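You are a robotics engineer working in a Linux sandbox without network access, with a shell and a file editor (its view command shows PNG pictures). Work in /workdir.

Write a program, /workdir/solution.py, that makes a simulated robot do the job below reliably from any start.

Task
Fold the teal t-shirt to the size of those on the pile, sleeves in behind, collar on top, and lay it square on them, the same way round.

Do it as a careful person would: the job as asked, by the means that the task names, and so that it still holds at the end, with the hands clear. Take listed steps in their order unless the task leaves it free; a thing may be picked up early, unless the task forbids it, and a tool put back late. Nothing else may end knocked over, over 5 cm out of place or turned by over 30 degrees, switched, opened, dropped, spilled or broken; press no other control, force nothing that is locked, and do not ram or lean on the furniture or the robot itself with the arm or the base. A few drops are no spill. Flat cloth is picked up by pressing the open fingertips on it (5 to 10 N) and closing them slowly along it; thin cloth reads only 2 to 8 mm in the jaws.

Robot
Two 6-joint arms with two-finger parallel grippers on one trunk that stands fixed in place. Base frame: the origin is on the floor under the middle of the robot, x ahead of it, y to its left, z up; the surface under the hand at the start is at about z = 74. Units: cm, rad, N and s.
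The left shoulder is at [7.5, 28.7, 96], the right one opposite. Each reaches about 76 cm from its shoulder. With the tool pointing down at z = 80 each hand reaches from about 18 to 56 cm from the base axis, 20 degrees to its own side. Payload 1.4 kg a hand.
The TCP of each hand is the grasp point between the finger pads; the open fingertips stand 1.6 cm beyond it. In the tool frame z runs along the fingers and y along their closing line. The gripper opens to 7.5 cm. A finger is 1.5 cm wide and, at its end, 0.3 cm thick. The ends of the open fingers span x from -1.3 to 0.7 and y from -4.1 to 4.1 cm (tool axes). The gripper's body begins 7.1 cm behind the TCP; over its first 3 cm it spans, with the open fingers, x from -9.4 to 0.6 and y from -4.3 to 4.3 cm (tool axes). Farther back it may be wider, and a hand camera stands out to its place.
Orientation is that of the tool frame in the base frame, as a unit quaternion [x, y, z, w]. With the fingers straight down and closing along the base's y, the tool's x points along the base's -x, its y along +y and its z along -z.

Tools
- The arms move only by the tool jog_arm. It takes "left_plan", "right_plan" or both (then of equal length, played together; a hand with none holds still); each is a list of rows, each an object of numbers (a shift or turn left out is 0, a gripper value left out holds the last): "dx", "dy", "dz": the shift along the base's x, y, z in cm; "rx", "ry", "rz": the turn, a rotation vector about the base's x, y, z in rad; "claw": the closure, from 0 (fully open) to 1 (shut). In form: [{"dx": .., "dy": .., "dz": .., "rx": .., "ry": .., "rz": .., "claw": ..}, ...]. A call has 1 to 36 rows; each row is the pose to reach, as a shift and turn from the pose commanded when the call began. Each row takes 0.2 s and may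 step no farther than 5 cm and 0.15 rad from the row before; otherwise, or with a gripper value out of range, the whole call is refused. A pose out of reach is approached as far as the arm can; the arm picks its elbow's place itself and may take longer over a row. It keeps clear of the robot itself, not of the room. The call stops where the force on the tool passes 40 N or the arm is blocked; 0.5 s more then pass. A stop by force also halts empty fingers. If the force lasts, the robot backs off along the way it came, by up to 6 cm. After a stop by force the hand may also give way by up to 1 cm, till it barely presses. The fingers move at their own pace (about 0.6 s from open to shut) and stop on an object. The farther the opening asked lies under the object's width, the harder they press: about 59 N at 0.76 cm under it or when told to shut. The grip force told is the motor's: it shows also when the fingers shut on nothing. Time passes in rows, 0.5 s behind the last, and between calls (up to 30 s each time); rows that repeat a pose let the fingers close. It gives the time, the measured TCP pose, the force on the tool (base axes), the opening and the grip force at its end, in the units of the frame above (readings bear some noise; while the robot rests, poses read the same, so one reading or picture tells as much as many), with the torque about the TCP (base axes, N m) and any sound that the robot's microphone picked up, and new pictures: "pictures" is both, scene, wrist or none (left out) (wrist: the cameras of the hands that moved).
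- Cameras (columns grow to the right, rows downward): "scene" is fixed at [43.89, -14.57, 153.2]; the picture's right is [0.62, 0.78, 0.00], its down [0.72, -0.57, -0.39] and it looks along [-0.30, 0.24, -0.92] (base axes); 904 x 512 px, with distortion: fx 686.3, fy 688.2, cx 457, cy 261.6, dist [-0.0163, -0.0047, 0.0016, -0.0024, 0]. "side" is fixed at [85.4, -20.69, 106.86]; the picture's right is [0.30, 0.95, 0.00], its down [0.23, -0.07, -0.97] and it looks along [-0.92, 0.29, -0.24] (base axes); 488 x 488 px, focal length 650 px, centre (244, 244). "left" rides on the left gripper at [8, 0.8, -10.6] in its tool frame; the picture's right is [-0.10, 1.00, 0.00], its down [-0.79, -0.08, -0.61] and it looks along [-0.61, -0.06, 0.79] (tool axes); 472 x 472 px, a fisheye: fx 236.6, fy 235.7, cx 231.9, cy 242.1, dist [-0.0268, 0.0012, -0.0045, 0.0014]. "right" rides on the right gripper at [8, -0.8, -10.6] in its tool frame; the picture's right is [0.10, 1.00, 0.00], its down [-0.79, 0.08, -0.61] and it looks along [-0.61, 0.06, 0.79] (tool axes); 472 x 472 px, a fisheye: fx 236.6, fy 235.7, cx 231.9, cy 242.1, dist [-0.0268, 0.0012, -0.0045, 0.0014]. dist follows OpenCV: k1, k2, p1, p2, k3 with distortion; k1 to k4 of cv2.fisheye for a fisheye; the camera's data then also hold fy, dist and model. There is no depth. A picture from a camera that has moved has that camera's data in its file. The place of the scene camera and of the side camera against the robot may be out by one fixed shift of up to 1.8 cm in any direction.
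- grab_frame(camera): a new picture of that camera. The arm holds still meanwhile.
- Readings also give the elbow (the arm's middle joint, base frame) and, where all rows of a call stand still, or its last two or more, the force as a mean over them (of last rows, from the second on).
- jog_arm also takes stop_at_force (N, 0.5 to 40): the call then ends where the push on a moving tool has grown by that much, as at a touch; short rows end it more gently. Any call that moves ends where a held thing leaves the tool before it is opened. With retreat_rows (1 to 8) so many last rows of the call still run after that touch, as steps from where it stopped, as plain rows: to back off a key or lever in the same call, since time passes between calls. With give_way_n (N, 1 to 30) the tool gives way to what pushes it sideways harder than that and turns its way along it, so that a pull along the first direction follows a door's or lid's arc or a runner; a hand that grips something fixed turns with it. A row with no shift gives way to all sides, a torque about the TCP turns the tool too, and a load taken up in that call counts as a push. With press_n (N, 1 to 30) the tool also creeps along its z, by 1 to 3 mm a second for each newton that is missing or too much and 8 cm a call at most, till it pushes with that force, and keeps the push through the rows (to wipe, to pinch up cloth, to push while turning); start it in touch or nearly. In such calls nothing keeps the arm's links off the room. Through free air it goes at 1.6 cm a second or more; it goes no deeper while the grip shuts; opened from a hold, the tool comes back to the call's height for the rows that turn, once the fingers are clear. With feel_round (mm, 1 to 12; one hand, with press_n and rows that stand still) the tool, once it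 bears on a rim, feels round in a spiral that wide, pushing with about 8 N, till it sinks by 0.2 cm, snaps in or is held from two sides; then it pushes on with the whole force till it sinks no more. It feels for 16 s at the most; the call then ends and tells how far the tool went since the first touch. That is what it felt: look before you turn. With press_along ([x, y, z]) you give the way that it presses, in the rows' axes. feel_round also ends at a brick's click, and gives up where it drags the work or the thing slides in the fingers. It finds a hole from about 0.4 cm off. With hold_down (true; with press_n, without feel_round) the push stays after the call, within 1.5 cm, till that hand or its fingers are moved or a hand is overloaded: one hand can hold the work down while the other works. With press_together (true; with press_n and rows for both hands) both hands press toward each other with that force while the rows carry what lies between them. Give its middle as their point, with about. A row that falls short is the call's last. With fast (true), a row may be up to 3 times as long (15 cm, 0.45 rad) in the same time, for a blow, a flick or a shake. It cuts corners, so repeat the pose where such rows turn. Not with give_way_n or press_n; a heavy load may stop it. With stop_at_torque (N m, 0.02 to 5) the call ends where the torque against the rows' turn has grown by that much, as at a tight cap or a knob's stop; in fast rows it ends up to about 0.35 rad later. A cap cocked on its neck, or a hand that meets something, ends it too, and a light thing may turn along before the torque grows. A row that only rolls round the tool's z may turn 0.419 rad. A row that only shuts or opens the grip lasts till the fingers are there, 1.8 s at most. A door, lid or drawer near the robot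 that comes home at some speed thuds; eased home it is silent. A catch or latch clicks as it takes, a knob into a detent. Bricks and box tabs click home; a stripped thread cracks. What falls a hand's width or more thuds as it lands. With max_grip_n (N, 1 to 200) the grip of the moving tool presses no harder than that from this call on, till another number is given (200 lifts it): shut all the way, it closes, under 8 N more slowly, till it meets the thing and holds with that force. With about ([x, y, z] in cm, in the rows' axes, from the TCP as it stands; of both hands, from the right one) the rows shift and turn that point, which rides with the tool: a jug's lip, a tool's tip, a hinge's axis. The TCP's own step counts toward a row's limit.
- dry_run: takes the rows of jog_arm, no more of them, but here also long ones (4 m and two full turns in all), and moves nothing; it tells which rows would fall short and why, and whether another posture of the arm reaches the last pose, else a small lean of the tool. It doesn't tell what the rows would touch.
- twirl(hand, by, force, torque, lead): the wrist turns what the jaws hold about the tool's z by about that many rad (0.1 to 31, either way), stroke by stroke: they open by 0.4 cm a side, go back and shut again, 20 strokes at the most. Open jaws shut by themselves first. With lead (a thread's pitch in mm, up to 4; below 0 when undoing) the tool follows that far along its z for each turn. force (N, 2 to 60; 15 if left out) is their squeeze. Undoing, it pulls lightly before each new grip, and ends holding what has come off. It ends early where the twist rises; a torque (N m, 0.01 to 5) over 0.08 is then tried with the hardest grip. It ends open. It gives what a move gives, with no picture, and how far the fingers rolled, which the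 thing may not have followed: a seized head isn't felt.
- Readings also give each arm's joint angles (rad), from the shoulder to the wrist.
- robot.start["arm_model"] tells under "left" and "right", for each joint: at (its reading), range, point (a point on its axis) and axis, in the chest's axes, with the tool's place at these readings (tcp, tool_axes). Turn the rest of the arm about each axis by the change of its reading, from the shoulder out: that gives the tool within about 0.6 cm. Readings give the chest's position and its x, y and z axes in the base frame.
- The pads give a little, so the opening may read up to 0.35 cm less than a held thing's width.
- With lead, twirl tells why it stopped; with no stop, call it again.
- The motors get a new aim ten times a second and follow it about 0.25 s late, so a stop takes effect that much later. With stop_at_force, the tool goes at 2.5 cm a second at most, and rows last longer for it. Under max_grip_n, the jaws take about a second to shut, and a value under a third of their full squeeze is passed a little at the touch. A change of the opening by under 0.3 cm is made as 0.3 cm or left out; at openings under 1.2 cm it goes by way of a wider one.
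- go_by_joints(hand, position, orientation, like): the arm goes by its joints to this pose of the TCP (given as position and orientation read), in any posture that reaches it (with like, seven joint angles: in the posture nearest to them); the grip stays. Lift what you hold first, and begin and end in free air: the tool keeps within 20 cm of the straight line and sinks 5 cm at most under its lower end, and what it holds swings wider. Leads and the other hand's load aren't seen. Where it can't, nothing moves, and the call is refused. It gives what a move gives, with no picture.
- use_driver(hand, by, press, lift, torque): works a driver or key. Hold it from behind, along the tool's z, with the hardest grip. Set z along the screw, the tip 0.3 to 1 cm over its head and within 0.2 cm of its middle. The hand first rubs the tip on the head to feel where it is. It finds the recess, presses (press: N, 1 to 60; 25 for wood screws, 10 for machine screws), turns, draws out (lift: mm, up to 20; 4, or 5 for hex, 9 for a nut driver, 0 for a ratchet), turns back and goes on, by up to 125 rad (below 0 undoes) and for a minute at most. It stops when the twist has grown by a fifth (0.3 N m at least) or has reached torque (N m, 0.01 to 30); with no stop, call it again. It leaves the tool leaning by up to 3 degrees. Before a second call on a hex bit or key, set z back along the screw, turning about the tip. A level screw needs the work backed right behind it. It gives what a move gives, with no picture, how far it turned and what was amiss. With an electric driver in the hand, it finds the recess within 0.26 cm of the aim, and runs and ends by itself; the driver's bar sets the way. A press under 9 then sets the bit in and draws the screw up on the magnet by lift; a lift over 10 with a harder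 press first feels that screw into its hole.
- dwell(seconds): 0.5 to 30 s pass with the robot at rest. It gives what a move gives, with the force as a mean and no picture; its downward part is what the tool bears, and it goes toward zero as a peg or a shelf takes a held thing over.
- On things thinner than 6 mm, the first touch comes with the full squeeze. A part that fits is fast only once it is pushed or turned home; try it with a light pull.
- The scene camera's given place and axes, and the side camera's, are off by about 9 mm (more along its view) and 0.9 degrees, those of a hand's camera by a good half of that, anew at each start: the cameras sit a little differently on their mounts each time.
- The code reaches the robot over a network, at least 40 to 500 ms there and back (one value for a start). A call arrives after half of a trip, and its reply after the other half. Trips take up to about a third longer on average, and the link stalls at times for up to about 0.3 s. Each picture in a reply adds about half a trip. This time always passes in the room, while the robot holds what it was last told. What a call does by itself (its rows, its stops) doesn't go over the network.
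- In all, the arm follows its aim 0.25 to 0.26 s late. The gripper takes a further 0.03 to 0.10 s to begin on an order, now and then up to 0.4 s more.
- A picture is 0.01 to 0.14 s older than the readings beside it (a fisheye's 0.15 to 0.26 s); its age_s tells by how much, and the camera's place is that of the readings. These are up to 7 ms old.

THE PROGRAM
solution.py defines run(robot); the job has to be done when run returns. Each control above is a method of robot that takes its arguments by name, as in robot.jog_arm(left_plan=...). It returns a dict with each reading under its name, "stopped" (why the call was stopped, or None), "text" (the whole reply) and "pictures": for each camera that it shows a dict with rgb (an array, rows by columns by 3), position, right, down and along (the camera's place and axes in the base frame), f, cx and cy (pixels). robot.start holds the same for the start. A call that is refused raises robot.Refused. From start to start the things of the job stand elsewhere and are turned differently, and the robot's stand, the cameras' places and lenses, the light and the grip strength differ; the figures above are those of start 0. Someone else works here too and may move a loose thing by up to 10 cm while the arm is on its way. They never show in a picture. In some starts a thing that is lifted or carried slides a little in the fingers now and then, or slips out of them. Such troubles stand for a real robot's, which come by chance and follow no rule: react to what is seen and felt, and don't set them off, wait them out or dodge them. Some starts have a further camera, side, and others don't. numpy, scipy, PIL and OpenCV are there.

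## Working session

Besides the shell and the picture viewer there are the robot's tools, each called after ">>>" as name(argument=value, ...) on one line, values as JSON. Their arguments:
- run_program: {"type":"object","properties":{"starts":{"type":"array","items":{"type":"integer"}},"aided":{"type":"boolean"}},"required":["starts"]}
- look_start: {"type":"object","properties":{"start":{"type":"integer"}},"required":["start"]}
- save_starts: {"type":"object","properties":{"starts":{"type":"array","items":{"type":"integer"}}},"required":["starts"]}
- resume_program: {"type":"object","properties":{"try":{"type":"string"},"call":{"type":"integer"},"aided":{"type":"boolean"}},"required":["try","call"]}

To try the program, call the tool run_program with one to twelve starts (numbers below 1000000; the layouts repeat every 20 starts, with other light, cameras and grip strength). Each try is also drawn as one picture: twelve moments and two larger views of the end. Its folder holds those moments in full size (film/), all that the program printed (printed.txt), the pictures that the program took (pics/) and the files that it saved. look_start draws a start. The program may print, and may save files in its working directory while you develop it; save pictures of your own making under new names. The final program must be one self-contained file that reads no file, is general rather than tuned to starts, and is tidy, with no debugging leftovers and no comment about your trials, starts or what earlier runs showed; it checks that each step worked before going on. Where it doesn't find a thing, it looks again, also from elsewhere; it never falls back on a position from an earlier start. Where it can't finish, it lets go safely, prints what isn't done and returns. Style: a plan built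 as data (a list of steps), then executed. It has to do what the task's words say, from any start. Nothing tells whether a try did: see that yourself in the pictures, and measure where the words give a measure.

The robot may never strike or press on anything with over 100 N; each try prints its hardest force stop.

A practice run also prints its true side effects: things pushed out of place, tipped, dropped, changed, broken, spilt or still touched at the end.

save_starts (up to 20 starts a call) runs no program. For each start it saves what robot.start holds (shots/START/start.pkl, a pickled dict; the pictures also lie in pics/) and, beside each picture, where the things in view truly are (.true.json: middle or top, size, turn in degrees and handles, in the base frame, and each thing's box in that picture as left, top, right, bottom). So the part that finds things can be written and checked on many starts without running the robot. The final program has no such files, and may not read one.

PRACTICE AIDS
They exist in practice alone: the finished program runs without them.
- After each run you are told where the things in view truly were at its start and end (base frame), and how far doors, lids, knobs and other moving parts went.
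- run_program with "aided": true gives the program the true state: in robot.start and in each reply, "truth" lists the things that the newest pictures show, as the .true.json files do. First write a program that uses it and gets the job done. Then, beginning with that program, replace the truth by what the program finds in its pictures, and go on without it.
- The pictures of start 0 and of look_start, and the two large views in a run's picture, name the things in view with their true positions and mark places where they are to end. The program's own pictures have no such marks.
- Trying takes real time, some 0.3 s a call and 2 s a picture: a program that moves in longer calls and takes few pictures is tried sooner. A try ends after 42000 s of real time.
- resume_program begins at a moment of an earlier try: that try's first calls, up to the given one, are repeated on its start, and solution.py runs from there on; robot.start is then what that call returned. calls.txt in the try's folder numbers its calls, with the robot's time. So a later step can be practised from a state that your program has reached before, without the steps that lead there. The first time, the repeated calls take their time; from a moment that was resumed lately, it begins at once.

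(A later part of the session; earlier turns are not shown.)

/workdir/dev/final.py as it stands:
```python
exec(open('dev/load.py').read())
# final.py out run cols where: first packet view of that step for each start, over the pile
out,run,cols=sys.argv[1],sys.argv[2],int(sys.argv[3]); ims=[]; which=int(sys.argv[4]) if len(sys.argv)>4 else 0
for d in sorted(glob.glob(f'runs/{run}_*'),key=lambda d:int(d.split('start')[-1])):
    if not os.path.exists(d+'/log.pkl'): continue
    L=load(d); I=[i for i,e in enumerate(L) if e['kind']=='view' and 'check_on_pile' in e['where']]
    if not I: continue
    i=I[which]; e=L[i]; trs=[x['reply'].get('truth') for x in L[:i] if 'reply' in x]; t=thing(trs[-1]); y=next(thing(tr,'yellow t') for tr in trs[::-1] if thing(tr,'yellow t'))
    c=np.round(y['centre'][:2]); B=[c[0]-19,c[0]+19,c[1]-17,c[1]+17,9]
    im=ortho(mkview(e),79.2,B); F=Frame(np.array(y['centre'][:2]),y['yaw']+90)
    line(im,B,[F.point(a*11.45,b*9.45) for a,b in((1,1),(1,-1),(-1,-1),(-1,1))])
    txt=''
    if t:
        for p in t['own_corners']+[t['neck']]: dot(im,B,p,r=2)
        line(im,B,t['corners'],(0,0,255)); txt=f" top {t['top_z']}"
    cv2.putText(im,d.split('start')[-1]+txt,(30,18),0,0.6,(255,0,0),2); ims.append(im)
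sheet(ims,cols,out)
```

>>> run_program(starts=[4082,4104,4125,4152,4174,4195,4216,4238,4243,4271,4287,4300], aided=true)

```text
start 4082: the program ran to its end; ended at 136 s after 64 calls; force stops 0; side effects: none; picture: runs/027_start4082/film.png
truly, at the start (base frame, cm): teal t-shirt middle [46.5, -1.5, 75.2], its own corners (two of the hem, then the upper outer ends) [[50.9, 16.5, 75.1], [46.9, 13.0, 74.2], [59.9, 5.4, 74.8], [49.7, -10.7, 74.6]], the middle of its top edge [50.9, -18.7, 74.2], 47% lying open; folded yellow t-shirt middle [42.2, -40.6, 77.1], turned -84.0 degrees; folded white t-shirt middle [42.2, -39.9, 75.0], turned -87.0 degrees
truly, at the end (base frame, cm): teal t-shirt middle [39.5, -39.3, 79.3], its own corners (two of the hem, then the upper outer ends) [[44.7, -35.4, 79.1], [43.7, -43.9, 79.5], [43.5, -38.2, 78.3], [43.3, -37.0, 79.7]], the middle of its top edge [51.5, -39.1, 78.3], 33% lying open; folded yellow t-shirt middle [41.2, -39.6, 77.1], turned -88.0 degrees; folded white t-shirt middle [41.4, -38.9, 75.0], turned -88.0 degrees
Not done: lay the shirt square on the pile (the shirt is not folded to the pile's size).

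start 4104: the program ran to its end; ended at 125 s after 65 calls; force stops 0; side effects: none; picture: runs/027_start4104/film.png
truly, at the start (base frame, cm): teal t-shirt middle [39.6, -1.8, 75.2], its own corners (two of the hem, then the upper outer ends) [[47.1, 15.1, 75.1], [42.6, 12.4, 74.2], [54.1, 2.6, 74.8], [41.0, -11.5, 74.6]], the middle of its top edge [40.8, -19.5, 74.2], 47% lying open; folded yellow t-shirt middle [38.6, -40.8, 77.1], turned -78.0 degrees; folded white t-shirt middle [38.5, -39.9, 75.0], turned -80.0 degrees
truly, at the end (base frame, cm): teal t-shirt middle [37.4, -40.2, 79.3], its own corners (two of the hem, then the upper outer ends) [[42.0, -34.5, 79.1], [44.6, -44.1, 79.1], [40.3, -34.5, 79.2], [40.8, -40.9, 79.2]], the middle of its top edge [49.8, -39.6, 78.3], 31% lying open; folded yellow t-shirt middle [38.5, -39.5, 77.1], turned -82.0 degrees; folded white t-shirt middle [38.6, -39.0, 75.0], turned -82.0 degrees
The shirt lies folded on the pile.

start 4125: the program ran to its end; ended at 96 s after 51 calls; force stops 0; side effects: none; picture: runs/027_start4125/film.png
truly, at the start (base frame, cm): teal t-shirt middle [36.2, 10.5, 75.2], its own corners (two of the hem, then the upper outer ends) [[44.6, 27.1, 75.1], [39.9, 24.5, 74.2], [50.9, 14.2, 74.8], [37.2, 0.8, 74.6]], the middle of its top edge [36.6, -7.2, 74.2], 47% lying open; folded yellow t-shirt middle [36.0, -27.9, 77.1], turned -92.0 degrees; folded white t-shirt middle [35.9, -27.8, 75.0], turned -95.0 degrees
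truly, at the end (base frame, cm): teal t-shirt middle [34.9, -28.4, 79.6], its own corners (two of the hem, then the upper outer ends) [[39.8, -23.4, 79.0], [39.5, -31.7, 79.3], [39.7, -23.0, 79.4], [37.6, -28.9, 79.1]], the middle of its top edge [46.3, -29.0, 78.3], 29% lying open; folded yellow t-shirt middle [36.0, -27.9, 77.1], turned -92.0 degrees; folded white t-shirt middle [35.9, -27.8, 75.0], turned -95.0 degrees
The shirt lies folded on the pile.

start 4152: the program ran to its end; ended at 40 s after 30 calls; force stops 0; side effects: none; picture: runs/027_start4152/film.png
truly, at the start (base frame, cm): teal t-shirt middle [30.5, -2.2, 75.2], its own corners (two of the hem, then the upper outer ends) [[37.9, 14.8, 75.1], [33.4, 12.0, 74.2], [44.9, 2.4, 74.9], [32.0, -11.8, 74.6]], the middle of its top edge [31.9, -19.9, 74.2], 47% lying open; folded yellow t-shirt middle [38.1, -39.6, 77.1], turned -104.0 degrees; folded white t-shirt middle [38.0, -39.4, 75.0], turned -106.0 degrees
truly, at the end (base frame, cm): teal t-shirt middle [30.5, -2.2, 75.2], its own corners (two of the hem, then the upper outer ends) [[37.9, 14.8, 75.1], [33.4, 12.0, 74.2], [44.9, 2.4, 74.9], [32.0, -11.8, 74.6]], the middle of its top edge [31.9, -19.9, 74.2], 47% lying open; folded yellow t-shirt middle [38.1, -39.6, 77.1], turned -104.0 degrees; folded white t-shirt middle [38.0, -39.4, 75.0], turned -106.0 degrees
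While trying to find the shirt and the pile: the pile is not in sight.
While trying to find the shirt and the pile: the pile is not in sight.
While trying to find the shirt and the pile: the pile is not in sight.
Not done: find the shirt and the pile (the shirt or the pile is not in sight).
Not done: lay the shirt out, its near side folded in (an earlier step failed).
Not done: fold the far side in (an earlier step failed).
Not done: fold the shirt in half (an earlier step failed).
Not done: smooth the collar (an earlier step failed).
Not done: slide the pile into reach of both hands (an earlier step failed).
Not done: lay the shirt square on the pile (an earlier step failed).

start 4174: the program ran to its end; ended at 149 s after 64 calls; force stops 0; side effects: none; picture: runs/027_start4174/film.png
truly, at the start (base frame, cm): teal t-shirt middle [31.9, 2.0, 75.2], its own corners (two of the hem, then the upper outer ends) [[37.0, 19.8, 75.1], [33.0, 16.5, 74.2], [45.6, 8.4, 74.8], [34.6, -7.4, 74.6]], the middle of its top edge [35.5, -15.3, 74.2], 47% lying open; folded yellow t-shirt middle [42.6, -34.2, 77.1], turned -68.0 degrees; folded white t-shirt middle [42.4, -33.8, 75.0], turned -71.0 degrees
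truly, at the end (base frame, cm): teal t-shirt middle [40.6, -32.8, 79.4], its own corners (two of the hem, then the upper outer ends) [[44.7, -26.4, 79.3], [46.7, -34.1, 79.4], [43.4, -28.2, 79.3], [43.6, -33.0, 79.3]], the middle of its top edge [52.5, -30.5, 78.3], 31% lying open; folded white t-shirt middle [42.0, -32.8, 75.0], turned -74.0 degrees; wooden cruet stand middle [68.6, -29.0, 75.3], turned 90.0 degrees
The shirt lies folded on the pile.

start 4195: the program ran to its end; ended at 153 s after 63 calls; force stops 0; side effects: none; picture: runs/027_start4195/film.png
truly, at the start (base frame, cm): teal t-shirt middle [37.8, 2.6, 75.2], its own corners (two of the hem, then the upper outer ends) [[47.2, 18.6, 75.1], [42.4, 16.4, 74.2], [52.7, 5.3, 74.9], [38.1, -7.2, 74.6]], the middle of its top edge [37.0, -15.1, 74.2], 47% lying open; folded yellow t-shirt middle [40.2, -36.1, 77.1], turned -91.0 degrees; folded white t-shirt middle [40.0, -36.0, 75.0], turned -94.0 degrees
truly, at the end (base frame, cm): teal t-shirt middle [38.5, -35.2, 79.5], its own corners (two of the hem, then the upper outer ends) [[44.1, -30.5, 79.1], [43.4, -40.6, 79.3], [43.6, -30.4, 79.3], [41.7, -38.4, 79.1]], the middle of its top edge [50.0, -37.4, 78.3], 29% lying open; folded yellow t-shirt middle [40.3, -34.6, 77.1], turned -96.0 degrees; folded white t-shirt middle [40.1, -35.1, 75.0], turned -97.0 degrees
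The shirt lies folded on the pile.

start 4216: the program ran to its end; ended at 139 s after 63 calls; force stops 0; side effects: none; picture: runs/027_start4216/film.png
truly, at the start (base frame, cm): teal t-shirt middle [31.4, 3.2, 75.2], its own corners (two of the hem, then the upper outer ends) [[38.2, 20.4, 75.1], [33.8, 17.5, 74.2], [45.7, 8.2, 74.8], [33.2, -6.4, 74.6]], the middle of its top edge [33.4, -14.4, 74.2], 47% lying open; folded yellow t-shirt middle [38.2, -41.2, 77.1], turned -76.0 degrees; folded white t-shirt middle [38.0, -40.3, 75.0], turned -78.0 degrees; checked napkin middle [68.9, -0.5, 75.3], its own corners [[83.1, 14.2, 74.0], [57.3, 17.0, 74.0], [58.0, -17.0, 74.0], [74.2, -18.6, 74.0]], 65% lying open
truly, at the end (base frame, cm): teal t-shirt middle [37.8, -40.8, 79.5], its own corners (two of the hem, then the upper outer ends) [[42.7, -35.5, 79.1], [44.3, -43.3, 79.2], [39.8, -49.0, 80.0], [40.4, -40.3, 78.7]], the middle of its top edge [50.1, -40.0, 78.3], 31% lying open; folded yellow t-shirt middle [38.8, -39.6, 77.1], turned -78.0 degrees; folded white t-shirt middle [38.7, -39.1, 75.0], turned -78.0 degrees; bread basket middle [69.0, 34.0, 76.0], turned 90.0 degrees; wooden cruet stand middle [63.6, -34.0, 75.3], turned 90.0 degrees
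The shirt lies folded on the pile.

start 4238: the program ran to its end; ended at 137 s after 63 calls; force stops 0; side effects: none; picture: runs/027_start4238/film.png
truly, at the start (base frame, cm): teal t-shirt middle [46.9, 3.5, 75.2], its own corners (two of the hem, then the upper outer ends) [[50.9, 21.6, 75.1], [47.0, 18.0, 74.2], [60.2, 10.7, 74.8], [50.2, -5.7, 74.6]], the middle of its top edge [51.6, -13.6, 74.2], 47% lying open; folded yellow t-shirt middle [41.9, -34.5, 77.1], turned -84.0 degrees; folded white t-shirt middle [41.9, -33.8, 75.0], turned -86.0 degrees
truly, at the end (base frame, cm): teal t-shirt middle [40.6, -33.1, 79.3], its own corners (two of the hem, then the upper outer ends) [[45.9, -27.8, 79.0], [46.1, -36.6, 79.0], [44.1, -27.9, 79.3], [43.9, -34.9, 79.8]], the middle of its top edge [53.2, -31.7, 78.0], 31% lying open; folded yellow t-shirt middle [41.3, -33.5, 77.1], turned -85.0 degrees; folded white t-shirt middle [41.5, -33.0, 75.0], turned -85.0 degrees
The shirt lies folded on the pile.

start 4243: the program ran to its end; ended at 160 s after 107 calls; force stops 0; side effects: none; picture: runs/027_start4243/film.png
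truly, at the start (base frame, cm): teal t-shirt middle [42.8, 2.5, 75.2], its own corners (two of the hem, then the upper outer ends) [[45.0, 20.9, 75.1], [41.5, 16.9, 74.2], [55.3, 11.0, 74.8], [47.0, -6.3, 74.6]], the middle of its top edge [49.2, -14.0, 74.2], 46% lying open; folded yellow t-shirt middle [48.0, -37.9, 77.1], turned -122.0 degrees; folded white t-shirt middle [47.8, -37.1, 75.0], turned -124.0 degrees
truly, at the end (base frame, cm): teal t-shirt middle [35.5, 0.9, 75.1], its own corners (two of the hem, then the upper outer ends) [[31.6, 7.7, 75.0], [39.7, 6.9, 74.8], [34.5, 5.6, 74.5], [30.7, 0.4, 74.8]], the middle of its top edge [36.6, 13.5, 74.2], 35% lying open; folded yellow t-shirt middle [47.9, -36.8, 77.1], turned -125.0 degrees; folded white t-shirt middle [47.5, -36.1, 75.0], turned -128.0 degrees; wooden cruet stand middle [73.6, -34.0, 75.3], turned 90.0 degrees
While trying to lay the shirt square on the pile: the arms cannot get there together.
While trying to lay the shirt square on the pile: the arms cannot get there together.
While trying to lay the shirt square on the pile: the arms cannot get there together.
Not done: lay the shirt square on the pile (the shirt still lies on the table).

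start 4271: the program ran to its end; ended at 144 s after 74 calls; force stops 0; side effects: none; picture: runs/027_start4271/film.png
truly, at the start (base frame, cm): teal t-shirt middle [36.6, -11.9, 75.2], its own corners (two of the hem, then the upper outer ends) [[40.3, 6.3, 75.1], [36.5, 2.6, 74.2], [49.8, -4.5, 74.9], [40.1, -21.0, 74.6]], the middle of its top edge [41.6, -28.9, 74.2], 47% lying open; folded yellow t-shirt middle [50.4, -49.9, 77.1], turned -87.0 degrees; folded white t-shirt middle [50.5, -49.5, 75.0], turned -89.0 degrees
truly, at the end (base frame, cm): teal t-shirt middle [48.1, -48.1, 79.4], its own corners (two of the hem, then the upper outer ends) [[53.7, -42.2, 79.1], [53.1, -51.7, 79.0], [52.9, -45.3, 78.6], [50.3, -49.3, 80.1]], the middle of its top edge [60.4, -48.0, 78.3], 31% lying open; folded yellow t-shirt middle [49.8, -48.7, 77.1], turned -87.0 degrees; folded white t-shirt middle [50.0, -48.3, 75.0], turned -89.0 degrees
The shirt lies folded on the pile.

start 4287: the program ran to its end; ended at 140 s after 63 calls; force stops 0; side effects: none; picture: runs/027_start4287/film.png
truly, at the start (base frame, cm): teal t-shirt middle [30.7, -2.2, 75.2], its own corners (two of the hem, then the upper outer ends) [[36.2, 15.5, 75.1], [32.0, 12.2, 74.2], [44.5, 3.9, 74.9], [33.3, -11.6, 74.6]], the middle of its top edge [34.0, -19.6, 74.2], 47% lying open; folded yellow t-shirt middle [32.5, -40.8, 77.1], turned -71.0 degrees; folded white t-shirt middle [32.3, -40.3, 75.0], turned -74.0 degrees; checked napkin middle [68.9, -0.5, 75.3], its own corners [[83.1, 14.2, 74.0], [57.3, 17.0, 74.0], [58.0, -17.0, 74.0], [74.2, -18.6, 74.0]], 65% lying open
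truly, at the end (base frame, cm): teal t-shirt middle [30.3, -42.1, 79.8], its own corners (two of the hem, then the upper outer ends) [[27.3, -41.9, 78.4], [33.5, -42.2, 78.3], [36.0, -46.5, 79.9], [30.6, -37.0, 78.2]], the middle of its top edge [40.6, -38.8, 78.3], 31% lying open; folded yellow t-shirt middle [32.4, -39.8, 77.1], turned -75.0 degrees; folded white t-shirt middle [32.3, -39.5, 75.0], turned -76.0 degrees; bread basket middle [69.0, 34.0, 76.0], turned 90.0 degrees
The shirt lies folded on the pile.

start 4300: the program ran to its end; ended at 129 s after 67 calls; force stops 0; side effects: none; picture: runs/027_start4300/film.png
truly, at the start (base frame, cm): teal t-shirt middle [39.4, 2.7, 75.2], its own corners (two of the hem, then the upper outer ends) [[42.2, 21.0, 75.1], [38.6, 17.2, 74.2], [52.2, 10.7, 74.9], [43.3, -6.2, 74.6]], the middle of its top edge [45.2, -14.0, 74.2], 47% lying open; folded yellow t-shirt middle [45.3, -38.8, 77.1], turned -102.0 degrees; folded white t-shirt middle [45.1, -38.8, 75.0], turned -104.0 degrees
truly, at the end (base frame, cm): teal t-shirt middle [44.7, -36.6, 79.4], its own corners (two of the hem, then the upper outer ends) [[51.2, -33.3, 79.3], [48.3, -42.4, 79.1], [49.2, -33.8, 78.7], [46.9, -37.8, 79.4]], the middle of its top edge [56.4, -41.8, 78.1], 32% lying open; folded yellow t-shirt middle [45.3, -37.6, 77.1], turned -104.0 degrees; folded white t-shirt middle [45.2, -37.9, 75.0], turned -103.0 degrees; wooden cruet stand middle [73.6, -34.0, 75.3], turned 90.0 degrees
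The shirt lies folded on the pile.
```

```bash
cd /workdir; python dev/res.py 027 | cut -d'|' -f1,2; python dev/final.py view/f.jpg 027 4; python dev/hd.py 027 | cut -c5-110; python dev/ln.py 027; grep "# placed" runs/027_*/log.txt | sed 's/runs.027_start//; s/.log.txt//' | cut -c1-100
```

```text
4082 v0 w [0.56, 0.75] top 81.9 err FL,FR,NR,NL -3.2,-2.6 -2.4, 0.6  0.8, 0.4 -1.0, 1.1 | neck 10.2,-0.3 z78.3 
4104 v1 w [0.62, 0.81] top 82.1 err FL,FR,NR,NL -1.9,-0.3 -0.7, 0.5  0.9, 1.2 -0.1, 1.3 | neck 11.2, 1.7 z78.3 
4125 v2 w [0.62, 0.81] top 82.3 err FL,FR,NR,NL -1.7, 0.4 -0.2,-0.8  1.7, 1.5  1.0, 1.6 | neck 10.3, 0.7 z78.3 
4152 --
4174 v4 w [0.4, 0.75] top 82.1 err FL,FR,NR,NL -2.2,-1.3 -0.7,-1.2  0.7,-0.1  0.3, 0.1 | neck 10.7, 0.6 z78.3 
4195 v5 w [0.8, 0.91] top 82.3 err FL,FR,NR,NL -1.5, 2.3 -1.6, 0.7 -0.4,-0.2 -0.2, 0.8 | neck  9.8, 2.0 z78.3 
4216 v6 w [0.44, 0.79] top 82.8 err FL,FR,NR,NL -1.3, 0.7 -1.7, 1.8  1.0, 0.9  0.9, 1.0 | neck 11.0, 2.9 z78.3 
4238 v7 w [0.76, 0.73] top 81.6 err FL,FR,NR,NL -1.0, 0.1  0.7,-1.6  0.9, 0.3  0.9, 0.4 | neck 11.9,-0.8 z78.1 
4082 a 5.3 b 4.5 | L in 0.6 down 0.9 w 0.56>0.47 sag  4 | R in -0.0 (top 3.0) down 0.8 w 0.75>0.72 sag  4 
4104 a 5.1 b 4.6 | L in 2.5 down 0.3 w 0.62>0.44 sag  4 | R in 1.5 (top 2.1) down 1.6 w 0.81>0.79 sag  3  
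4125 a 4.8 b 5.8 | L in 1.5 down 0.7 w 0.62>0.54 sag  2 | R in 1.7 (top 2.7) down 1.1 w 0.81>0.73 sag  3  
4174 a 4.5 b 6.1 | L in 2.6 down 0.8 w 0.40>0.40 sag  4 | R in 1.5 (top 1.7) down 1.1 w 0.75>0.73 sag  3  
4195 a 4.6 b 3.1 | L in 2.4 down 0.6 w 0.80>0.49 sag  2 | R in 0.8 (top 2.7) down 0.9 w 0.91>0.80 sag  2  
4216 a 5.5 b 4.0 | L in 1.0 down 0.9 w 0.44>0.41 sag  4 | R in 0.4 (top 0.5) down 0.7 w 0.79>0.77 sag  4  
4238 a 4.4 b 5.7 | L in 1.9 down 1.5 w 0.76>0.73 sag  3 | R in 2.1 (top 2.4) down 0.8 w 0.73>0.70 sag  3  
4271 a 4.5 b 6.3 | L in 2.3 down 1.2 w 0.63>0.60 sag  2 | R in 1.7 (top 2.4) down 0.3 w 0.81>0.81 sag  3  
4287 a 4.9 b 6.0 | L in 1.8 down 0.8 w 0.43>0.43 sag 17 | R in 0.8 (top 2.0) down 0.2 w 0.78>0.78 sag  5 D
4300 a 4.7 b 5.7 | L in 1.7 down 1.2 w 0.48>0.48 sag  2 | R in 2.2 (top 0.5) down 0.9 w 0.81>0.79 sag  3  
4082 v0 len 24.1 | table L 23.0 R 22.6 neck 23.9, 0.5 hem 15.8 w 20.6/17.8 h 3.7 | pile L 20.9 R 19.6 neck 21.8, 0.9 hem 14.5 w 22.2/18.3 h 3.7
4104 v1 len 23.3 | table L 22.6 R 23.1 neck 23.2, 1.5 hem 16.4 w 17.3/18.8 h 3.5 | pile L 21.1 R 21.3 neck 22.2, 1.6 hem 15.9 w 19.8/18.8 h 3.9
4125 v2 len 24.2 | table L 23.1 R 22.8 neck 23.7, 1.1 hem 15.4 w 17.6/18.7 h 3.7 | pile L 20.3 R 21.1 neck 20.4, 0.9 hem 13.9 w 17.7/18.8 h 4.1
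4174 v4 len 23.3 | table L 21.8 R 23.1 neck 22.8, 2.1 hem 16.1 w 17.2/18.7 h 3.6 | pile L 20.5 R 21.5 neck 21.6, 1.9 hem 15.3 w 19.1/18.8 h 3.9
4195 v5 len 24.0 | table L 23.2 R 22.7 neck 24.1, 1.7 hem 15.7 w 17.0/18.4 h 3.5 | pile L 21.6 R 21.8 neck 21.6, 0.5 hem 15.3 w 17.4/17.8 h 4.1
4216 v6 len 23.3 | table L 21.9 R 24.3 neck 22.6, 2.5 hem 15.9 w 15.8/18.7 h 4.3 | pile L 20.7 R 20.2 neck 21.5, 1.6 hem 15.1 w 20.1/18.8 h 4.6
4238 v7 len 24.2 | table L 22.3 R 23.2 neck 23.6, 0.3 hem 16.1 w 17.0/18.7 h 3.6 | pile L 21.0 R 22.8 neck 22.5, 0.0 hem 15.4 w 17.3/18.8 h 3.4
4271 v9 len 23.8 | table L 22.5 R 22.4 neck 23.3, 1.3 hem 15.4 w 17.6/18.5 h 4.2 | pile L 19.3 R 21.7 neck 21.2, 1.2 hem 14.5 w 19.2/19.5 h 4.2
4287 v10 len 24.2 | table L 22.8 R 22.7 neck 23.7, 1.7 hem 15.4 w 17.4/19.0 h 3.5 | pile L 22.6 R 20.9 neck 19.8, 0.9 hem 9.1 w 17.3/19.1 h 5.1
4300 v11 len 23.7 | table L 22.6 R 24.6 neck 22.9, 2.4 hem 15.5 w 15.0/19.6 h 4.1 | pile L 21.0 R 20.7 neck 22.2, 1.1 hem 14.8 w 19.2/19.8 h 4.1
4082:  # placed {'beneath': [[1.32, 0.41], -2.0], 'excess': [-0.38, 2.71]}
4104:  # placed {'beneath': [[1.01, -0.24], -2.0], 'excess': [-1.61, 1.37]}
4125:  # placed {'beneath': [[0.87, -0.92], -3.0], 'excess': [-1.96, 1.04]}
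4174:  # placed {'beneath': [[1.03, 0.71], -1.0], 'excess': [-0.99, 1.19]}
4195:  # placed {'beneath': [[1.03, -0.78], 1.0], 'excess': [-1.56, -0.73]}
4216:  # placed {'beneath': [[0.94, -0.9], 2.0], 'excess': [-1.01, 0.99]}
4238:  # placed {'beneath': [[0.67, 0.51], -3.0], 'excess': [-0.89, 0.15]}
4271:  # placed {'beneath': [[1.51, 0.83], -3.0], 'excess': [-0.79, 1.61]}
4287:  # placed {'beneath': [[2.13, -0.62], -11.0], 'excess': [-0.01, 2.37]}
4300:  # placed {'beneath': [[0.91, 0.92], -1.0], 'excess': [-1.23, 1.84]}Traceback (most recent call last):
  File "/workdir/dev/res.py", line 16, in <module>
    print(n,'v%d'%((n//20)%12),'w',[round(x,2) for x in W[-1].values()],'top',t['top_z'],'err FL,FR,NR,NL',' '.join('%4.1f,%4.1f'%tuple(p) for p in e),'| neck %4.1f,%4.1f z%.1f'%(*F.local(np.array(t['neck'][:2])),t['neck'][2]),'| own',' '.join('%4.1f,%4.1f'%tuple(p) for p in own))
                                                        ~^^^^
IndexError: list index out of range
```

View /workdir/view/f.jpg

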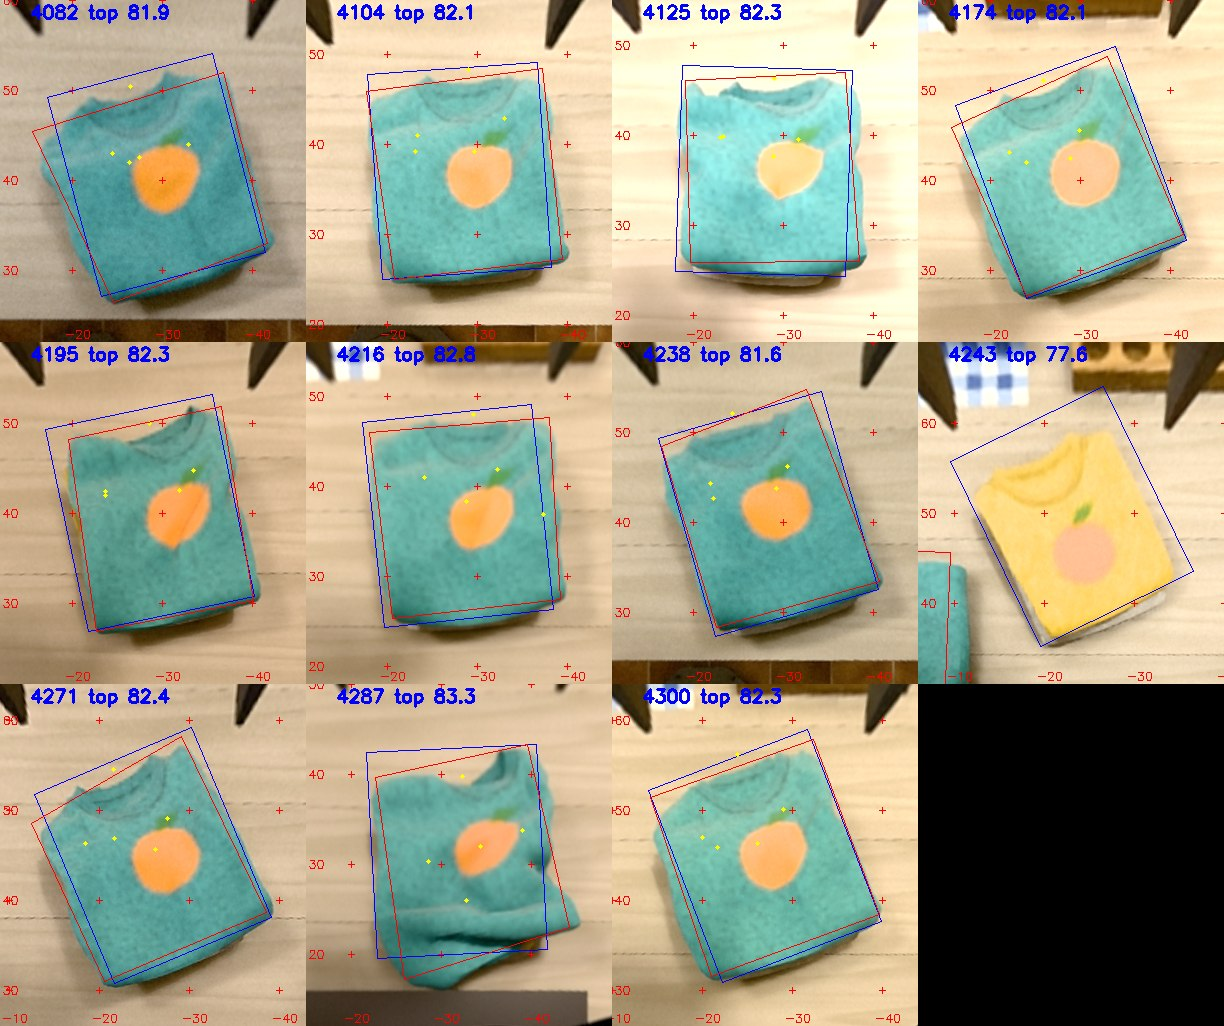

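```bash
cd /workdir && ls && wc -l src/*.py dev/*.py && cat src/a_head.py src/b_view.py
```

```text
__pycache__
dev
old
pics
runs
shots
solution.py
src
start0
view
    61 src/a_head.py
   149 src/b_view.py
   273 src/c_arm.py
   125 src/d_shape.py
   516 src/e_job.py
    20 dev/cm.py
    21 dev/cm_data.py
    42 dev/cm_fit.py
    35 dev/collect.py
    30 dev/ct.py
    16 dev/ct2.py
    10 dev/ct3.py
    15 dev/e1.py
    18 dev/e2.py
    88 dev/e3.py
    37 dev/e4.py
    19 dev/e5.py
    22 dev/e6.py
    64 dev/e7.py
    36 dev/e8.py
    63 dev/fake.py
    17 dev/final.py
    18 dev/fit1.py
    26 dev/fit2.py
    30 dev/fit3.py
    31 dev/fit4.py
    29 dev/fit5.py
    35 dev/geo.py
    60 dev/harness.py
    22 dev/hd.py
    21 dev/hm.py
    27 dev/hp.py
    43 dev/kin.py
    93 dev/lib.py
    16 dev/ln.py
    22 dev/load.py
    13 dev/looks.py
    57 dev/manh.py
    13 dev/maps.py
    20 dev/mont.py
     6 dev/notes.py
    10 dev/o1.py
     8 dev/o2.py
    29 dev/op.py
    13 dev/ov.py
    31 dev/pr.py
    40 dev/probe.py
     8 dev/q1.py
     8 dev/q2.py
    13 dev/q3.py
     7 dev/q4.py
     8 dev/q5.py
    10 dev/q6.py
    18 dev/q7.py
    13 dev/q8.py
    10 dev/q9.py
    19 dev/r1.py
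    16 dev/res.py
    14 dev/seq.py
    17 dev/sl.py
    15 dev/spy.py
    11 dev/t1.py
    14 dev/t10.py
    27 dev/t2.py
    31 dev/t3.py
    19 dev/t4.py
    29 dev/t5.py
    23 dev/t6.py
    17 dev/t7.py
    22 dev/t8.py
    47 dev/t9.py
    23 dev/tc.py
     9 dev/tile.py
     4 dev/tr.py
    16 dev/u1.py
    17 dev/u2.py
     9 dev/u3.py
    15 dev/u4.py
    17 dev/u5.py
    17 dev/u6.py
     5 dev/v1.py
    18 dev/v10.py
    23 dev/v11.py
    14 dev/v12.py
    16 dev/v2.py
     4 dev/v3.py
    14 dev/v4.py
    12 dev/v5.py
    12 dev/v6.py
    10 dev/v7.py
    13 dev/v8.py
    10 dev/v9.py
     5 dev/variants.py
    15 dev/w1.py
     9 dev/w2.py
     8 dev/w3.py
    10 dev/w4.py
     7 dev/w5.py
     8 dev/x1.py
     5 dev/x2.py
     9 dev/x3.py
     9 dev/x4.py
    25 dev/x5.py
    10 dev/x6.py
    14 dev/y1.py
    14 dev/y2.py
    12 dev/y3.py
    19 dev/zp.py
    11 dev/zq.py
    16 dev/zr.py
    13 dev/zs.py
    17 dev/zt.py
    16 dev/zw.py
  3336 total
"""Fold the teal t-shirt and lay it on the pile.

Lengths are in cm in the robot's base frame, angles in degrees unless noted.
"""
import re
from contextlib import suppress
from functools import partial
from typing import Callable, NamedTuple

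import cv2
import numpy as np
from scipy.optimize import least_squares
from scipy.spatial import cKDTree
from scipy.spatial.transform import Rotation

HANDS = ("left", "right")
TABLE = 74.0                # height of the table top
OPEN = 7.5                  # widest opening of a gripper
TIP = 1.6                   # the fingertips stand this far beyond the TCP


class Trouble(Exception):
    """A step did not work."""


class PastMending(Trouble):
    """A step did not work, and another try cannot put that right."""


class OutOfReach(Trouble):
    """An arm cannot get there."""


def unit(vector):
    return np.asarray(vector, float) / np.linalg.norm(vector)


def at(xy, z):
    return np.array([xy[0], xy[1], z], float)


def bearing(vector):
    return float(np.degrees(np.arctan2(vector[1], vector[0])))


def wrap(angle):
    return (angle + 180) % 360 - 180


def toward(angle):
    return np.array([np.cos(np.radians(angle)), np.sin(np.radians(angle))])


def turn_matrix(vector):
    return cv2.Rodrigues(np.asarray(vector, float))[0]


def turn_vector(matrix):
    return Rotation.from_matrix(matrix).as_rotvec()


# ------------------------------------------------------------------ cameras

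MAP_ORIGIN = np.array([8.0, -66.0])     # the table as a picture from above:
MAP_SIZE = (300, 460)                   # columns run along x, rows along y
MAP_SCALE = 4.0                         # pixels per cm
MAP_XY = MAP_ORIGIN + np.stack(np.meshgrid(*map(np.arange, MAP_SIZE)), -1) / MAP_SCALE


def tealness(rgb):
    """About 3.5 on the teal shirt and -1 on the table; a colour cast shifts both alike."""
    red, green, blue = np.moveaxis(rgb.astype(np.float32), -1, 0)
    return np.where(blue < 1.35 * green + 5, (green - red) / (green + red + 30) / 0.085, 0)


def teal(colours, seen):
    """Which pixels of a map show the teal shirt."""
    value = tealness(colours) * seen
    return value > max(1, np.percentile(np.r_[value[value > 1], 0], 85) - 3)


def yellowness(rgb):
    """Over 1 on the top shirt of the pile, but not on its print."""
    red, green, blue = np.moveaxis(rgb.astype(np.float32), -1, 0)
    return np.where((red > 0.9 * green) & (green > 0.64 * red), (green - blue) / (green + blue + 40) / 0.22, 0)


class View:
    """A picture of a hand's fisheye camera, with the tool's pose as it was read."""

    def __init__(self, picture, tcp, tool, opening):
        self.rgb = np.asarray(picture["rgb"])
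        self.focal = np.array([picture["f"], picture.get("fy", picture["f"])])
        self.centre = np.array([picture["cx"], picture["cy"]])
        self.dist = np.asarray(picture["dist"], float)
        self.axes = np.array([picture[name] for name in ("right", "down", "along")], float)
        self.place = np.array(picture["position"], float)
        self.tcp, self.tool, self.opening = tcp, tool, opening
        self.edges, self.lengths = self.room_edges()

    def stretch(self, angle):
        return 1 + sum(k * angle ** (2 * i + 2) for i, k in enumerate(self.dist[:4]))

    def pixels(self, points):
        local = (points - self.place) @ self.axes.T
        radius = np.hypot(local[..., 0], local[..., 1]) + 1e-9
        angle = np.minimum(np.arctan2(radius, local[..., 2]), 1.4)
        return self.centre + self.focal * local[..., :2] * (angle * self.stretch(angle) / radius)[..., None]

    def rays(self, pixels):
        flat = (pixels - self.centre) / self.focal
        radius = np.linalg.norm(flat, axis=-1, keepdims=True) + 1e-9
        angle = radius
        for _ in range(5):
            angle = radius / self.stretch(angle)
        return np.concatenate([flat / radius * np.sin(angle), np.cos(angle)], -1) @ self.axes

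    def clear(self, rays, margin=0.35):
        """Which rays lie in the picture's circle and pass by the hand's own gripper."""
        local, eye = rays @ self.tool, (self.place - self.tcp) @ self.tool
        reach = eye[0] / np.maximum(-local[..., 0], 1e-3)
        side, depth = np.abs(eye[1] + reach * local[..., 1]), eye[2] + reach * local[..., 2]
        shut = (OPEN - self.opening) / 2
        outer = np.interp(depth, [-9.0, -8.8, -6.5, -4.8, -0.5, 2.3], [1.8, 4.2, 6.6, 6.6, 4.9, 4.2])
        inner = np.interp(depth, [-5.9, -5.7, 0.0, 2.3], [-9.0, 2.5, 3.4, 3.9])
        hidden = ((depth < 2.3 + margin) & (side > inner - shut - margin)
                  & (side < outer - shut * (depth > -6.5) + margin))
        return ~hidden & (rays @ self.axes[2] > np.cos(1.06))

    def fingertip(self, guess):
        """The pixel of the dark finger's point near a guessed pixel."""
        column, row = np.round(guess).astype(int)
        patch = cv2.GaussianBlur(self.rgb[row - 26:row + 40, column - 26:column + 27, 1], (0, 0), 0.6)
        patch = cv2.resize(patch, None, fx=3, fy=3, interpolation=cv2.INTER_CUBIC).astype(float)
        dark, light = np.percentile(patch[-30:], 15), np.percentile(patch[:90], 30)
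        count, labels = cv2.connectedComponents((patch <= dark + 0.4 * abs(light - dark)).astype(np.uint8))
        rows, columns = np.nonzero(labels == 1 + np.bincount(labels[-1], minlength=count)[1:].argmax())
        point = [columns[rows < rows.min() + 6].mean(), rows.min()]
        return np.array([column - 26, row - 26]) + (np.array(point) - 1) / 3

    def mount(self):
        """The camera's place in the tool frame, from where it sees the open fingertips; or None."""
        half = self.opening / 2 + 0.15
        tips = self.tcp + np.array([[0.65, -half, TIP], [0.65, half, TIP]]) @ self.tool.T
        rays = self.rays(np.array([self.fingertip(guess) for guess in self.pixels(tips)]))
        across = [np.eye(3) - np.outer(ray, ray) for ray in rays]
        place = np.linalg.solve(across[0] + across[1], across[0] @ tips[0] + across[1] @ tips[1])
        if np.linalg.norm(across[0] @ (tips[0] - place)) > 0.09 or np.linalg.norm(place - self.place) > 2.2:
            return None
        return (place - self.tcp) @ self.tool

    def room_edges(self):
        """Rays to both ends of the straight edges that belong to neither gripper nor shirts."""
        grey = cv2.GaussianBlur(cv2.cvtColor(self.rgb, cv2.COLOR_RGB2GRAY).astype(np.float32), (0, 0), 0.9)
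        found = cv2.createLineSegmentDetector(cv2.LSD_REFINE_STD, 1.0).detect(np.uint8(np.sqrt(grey * 255)))[0]
        ends = np.zeros((0, 2, 2)) if found is None else found.reshape(-1, 2, 2).astype(float)
        length = np.linalg.norm(ends[:, 0] - ends[:, 1], axis=1)
        middle = ends.mean(1)
        cloth = cv2.dilate(np.uint8(tealness(cv2.blur(self.rgb, (5, 5))) > 2), np.ones((15, 15)))
        column, row = np.clip(middle.astype(int), 0, np.array(grey.shape[::-1]) - 1).T
        keep = (length > 9) & self.clear(self.rays(middle), 1.2) & (cloth[row, column] == 0)
        return self.rays(ends[keep]), length[keep]

    def tilt(self, guess, spread):
        """The turn (a rotation vector) that makes the room's edges run along the base's axes.

        It is sought within about `spread` degrees of the guess. Also gives how well it is known.
        """
        normals = np.cross(self.edges[:, 0], self.edges[:, 1])
        normals /= np.linalg.norm(normals, axis=1, keepdims=True)
        middles = self.edges.sum(1) / np.linalg.norm(self.edges.sum(1), axis=1, keepdims=True)
        lever = np.sqrt(np.maximum(1 - middles ** 2, 0.05))
        noise = (np.radians(0.25) + 0.25 / self.lengths)[:, None]
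        prior = np.radians(spread) ** -2

        steps = np.radians(spread) * np.linspace(-2.1, 2.1, 13)
        trials = np.stack(np.meshgrid(steps, steps, steps), -1).reshape(-1, 3)
        miss = np.abs(normals @ Rotation.from_rotvec(guess + trials).as_matrix().transpose(0, 2, 1)) / lever
        votes = np.exp(-(miss.min(2) / (noise[:, 0] + np.radians(0.8))) ** 2) @ self.lengths
        turn = guess + trials[np.argmax((votes + 1) * (1 - 0.02 * prior * (trials ** 2).sum(1)))]

        for slack in np.radians([1.0, 0.7, 0.5, 0.3, 0.15, 0, 0, 0]):
            turned = normals @ turn_matrix(turn).T
            miss = turned / lever
            weight = (noise + slack) ** -2 / (1 + (miss / (1.5 * (noise + slack))) ** 2) ** 2
            weight *= np.abs(miss) == np.abs(miss).min(1, keepdims=True)
            hessian, slope = prior * np.eye(3), prior * (turn - guess)
            for axis in range(3):
                rate = np.cross(turned, np.eye(3)[axis]) / lever[:, [axis]]
                hessian += (rate * weight[:, [axis]]).T @ rate
                slope += rate.T @ (weight[:, axis] * miss[:, axis])
            turn = turn - np.linalg.solve(hessian, slope)
        return turn, np.sqrt(np.diag(np.linalg.inv(hessian)))

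    def put_right(self, shift, turn, mount):
        """Shift and turn the tool's pose as read, and set the camera on its true mount."""
        self.tcp = self.tcp + shift
        self.tool, self.axes = turn_matrix(turn) @ self.tool, self.axes @ turn_matrix(turn).T
        self.place = self.tcp + self.tool @ mount

    def from_above(self, height):
        """The map's colours as if all lay at this height, and which of its pixels are in sight."""
        points = np.dstack([MAP_XY, np.full(MAP_XY.shape[:2], height)])
        pixels = self.pixels(points).astype(np.float32)
        rays = (points - self.place) / np.linalg.norm(points - self.place, axis=-1, keepdims=True)
        inside = (pixels > 1).all(-1) & (pixels < np.array(self.rgb.shape[1::-1]) - 2).all(-1)
        colours = cv2.remap(self.rgb, pixels[..., 0], pixels[..., 1], cv2.INTER_LINEAR)
        return colours, inside & self.clear(rays)
```

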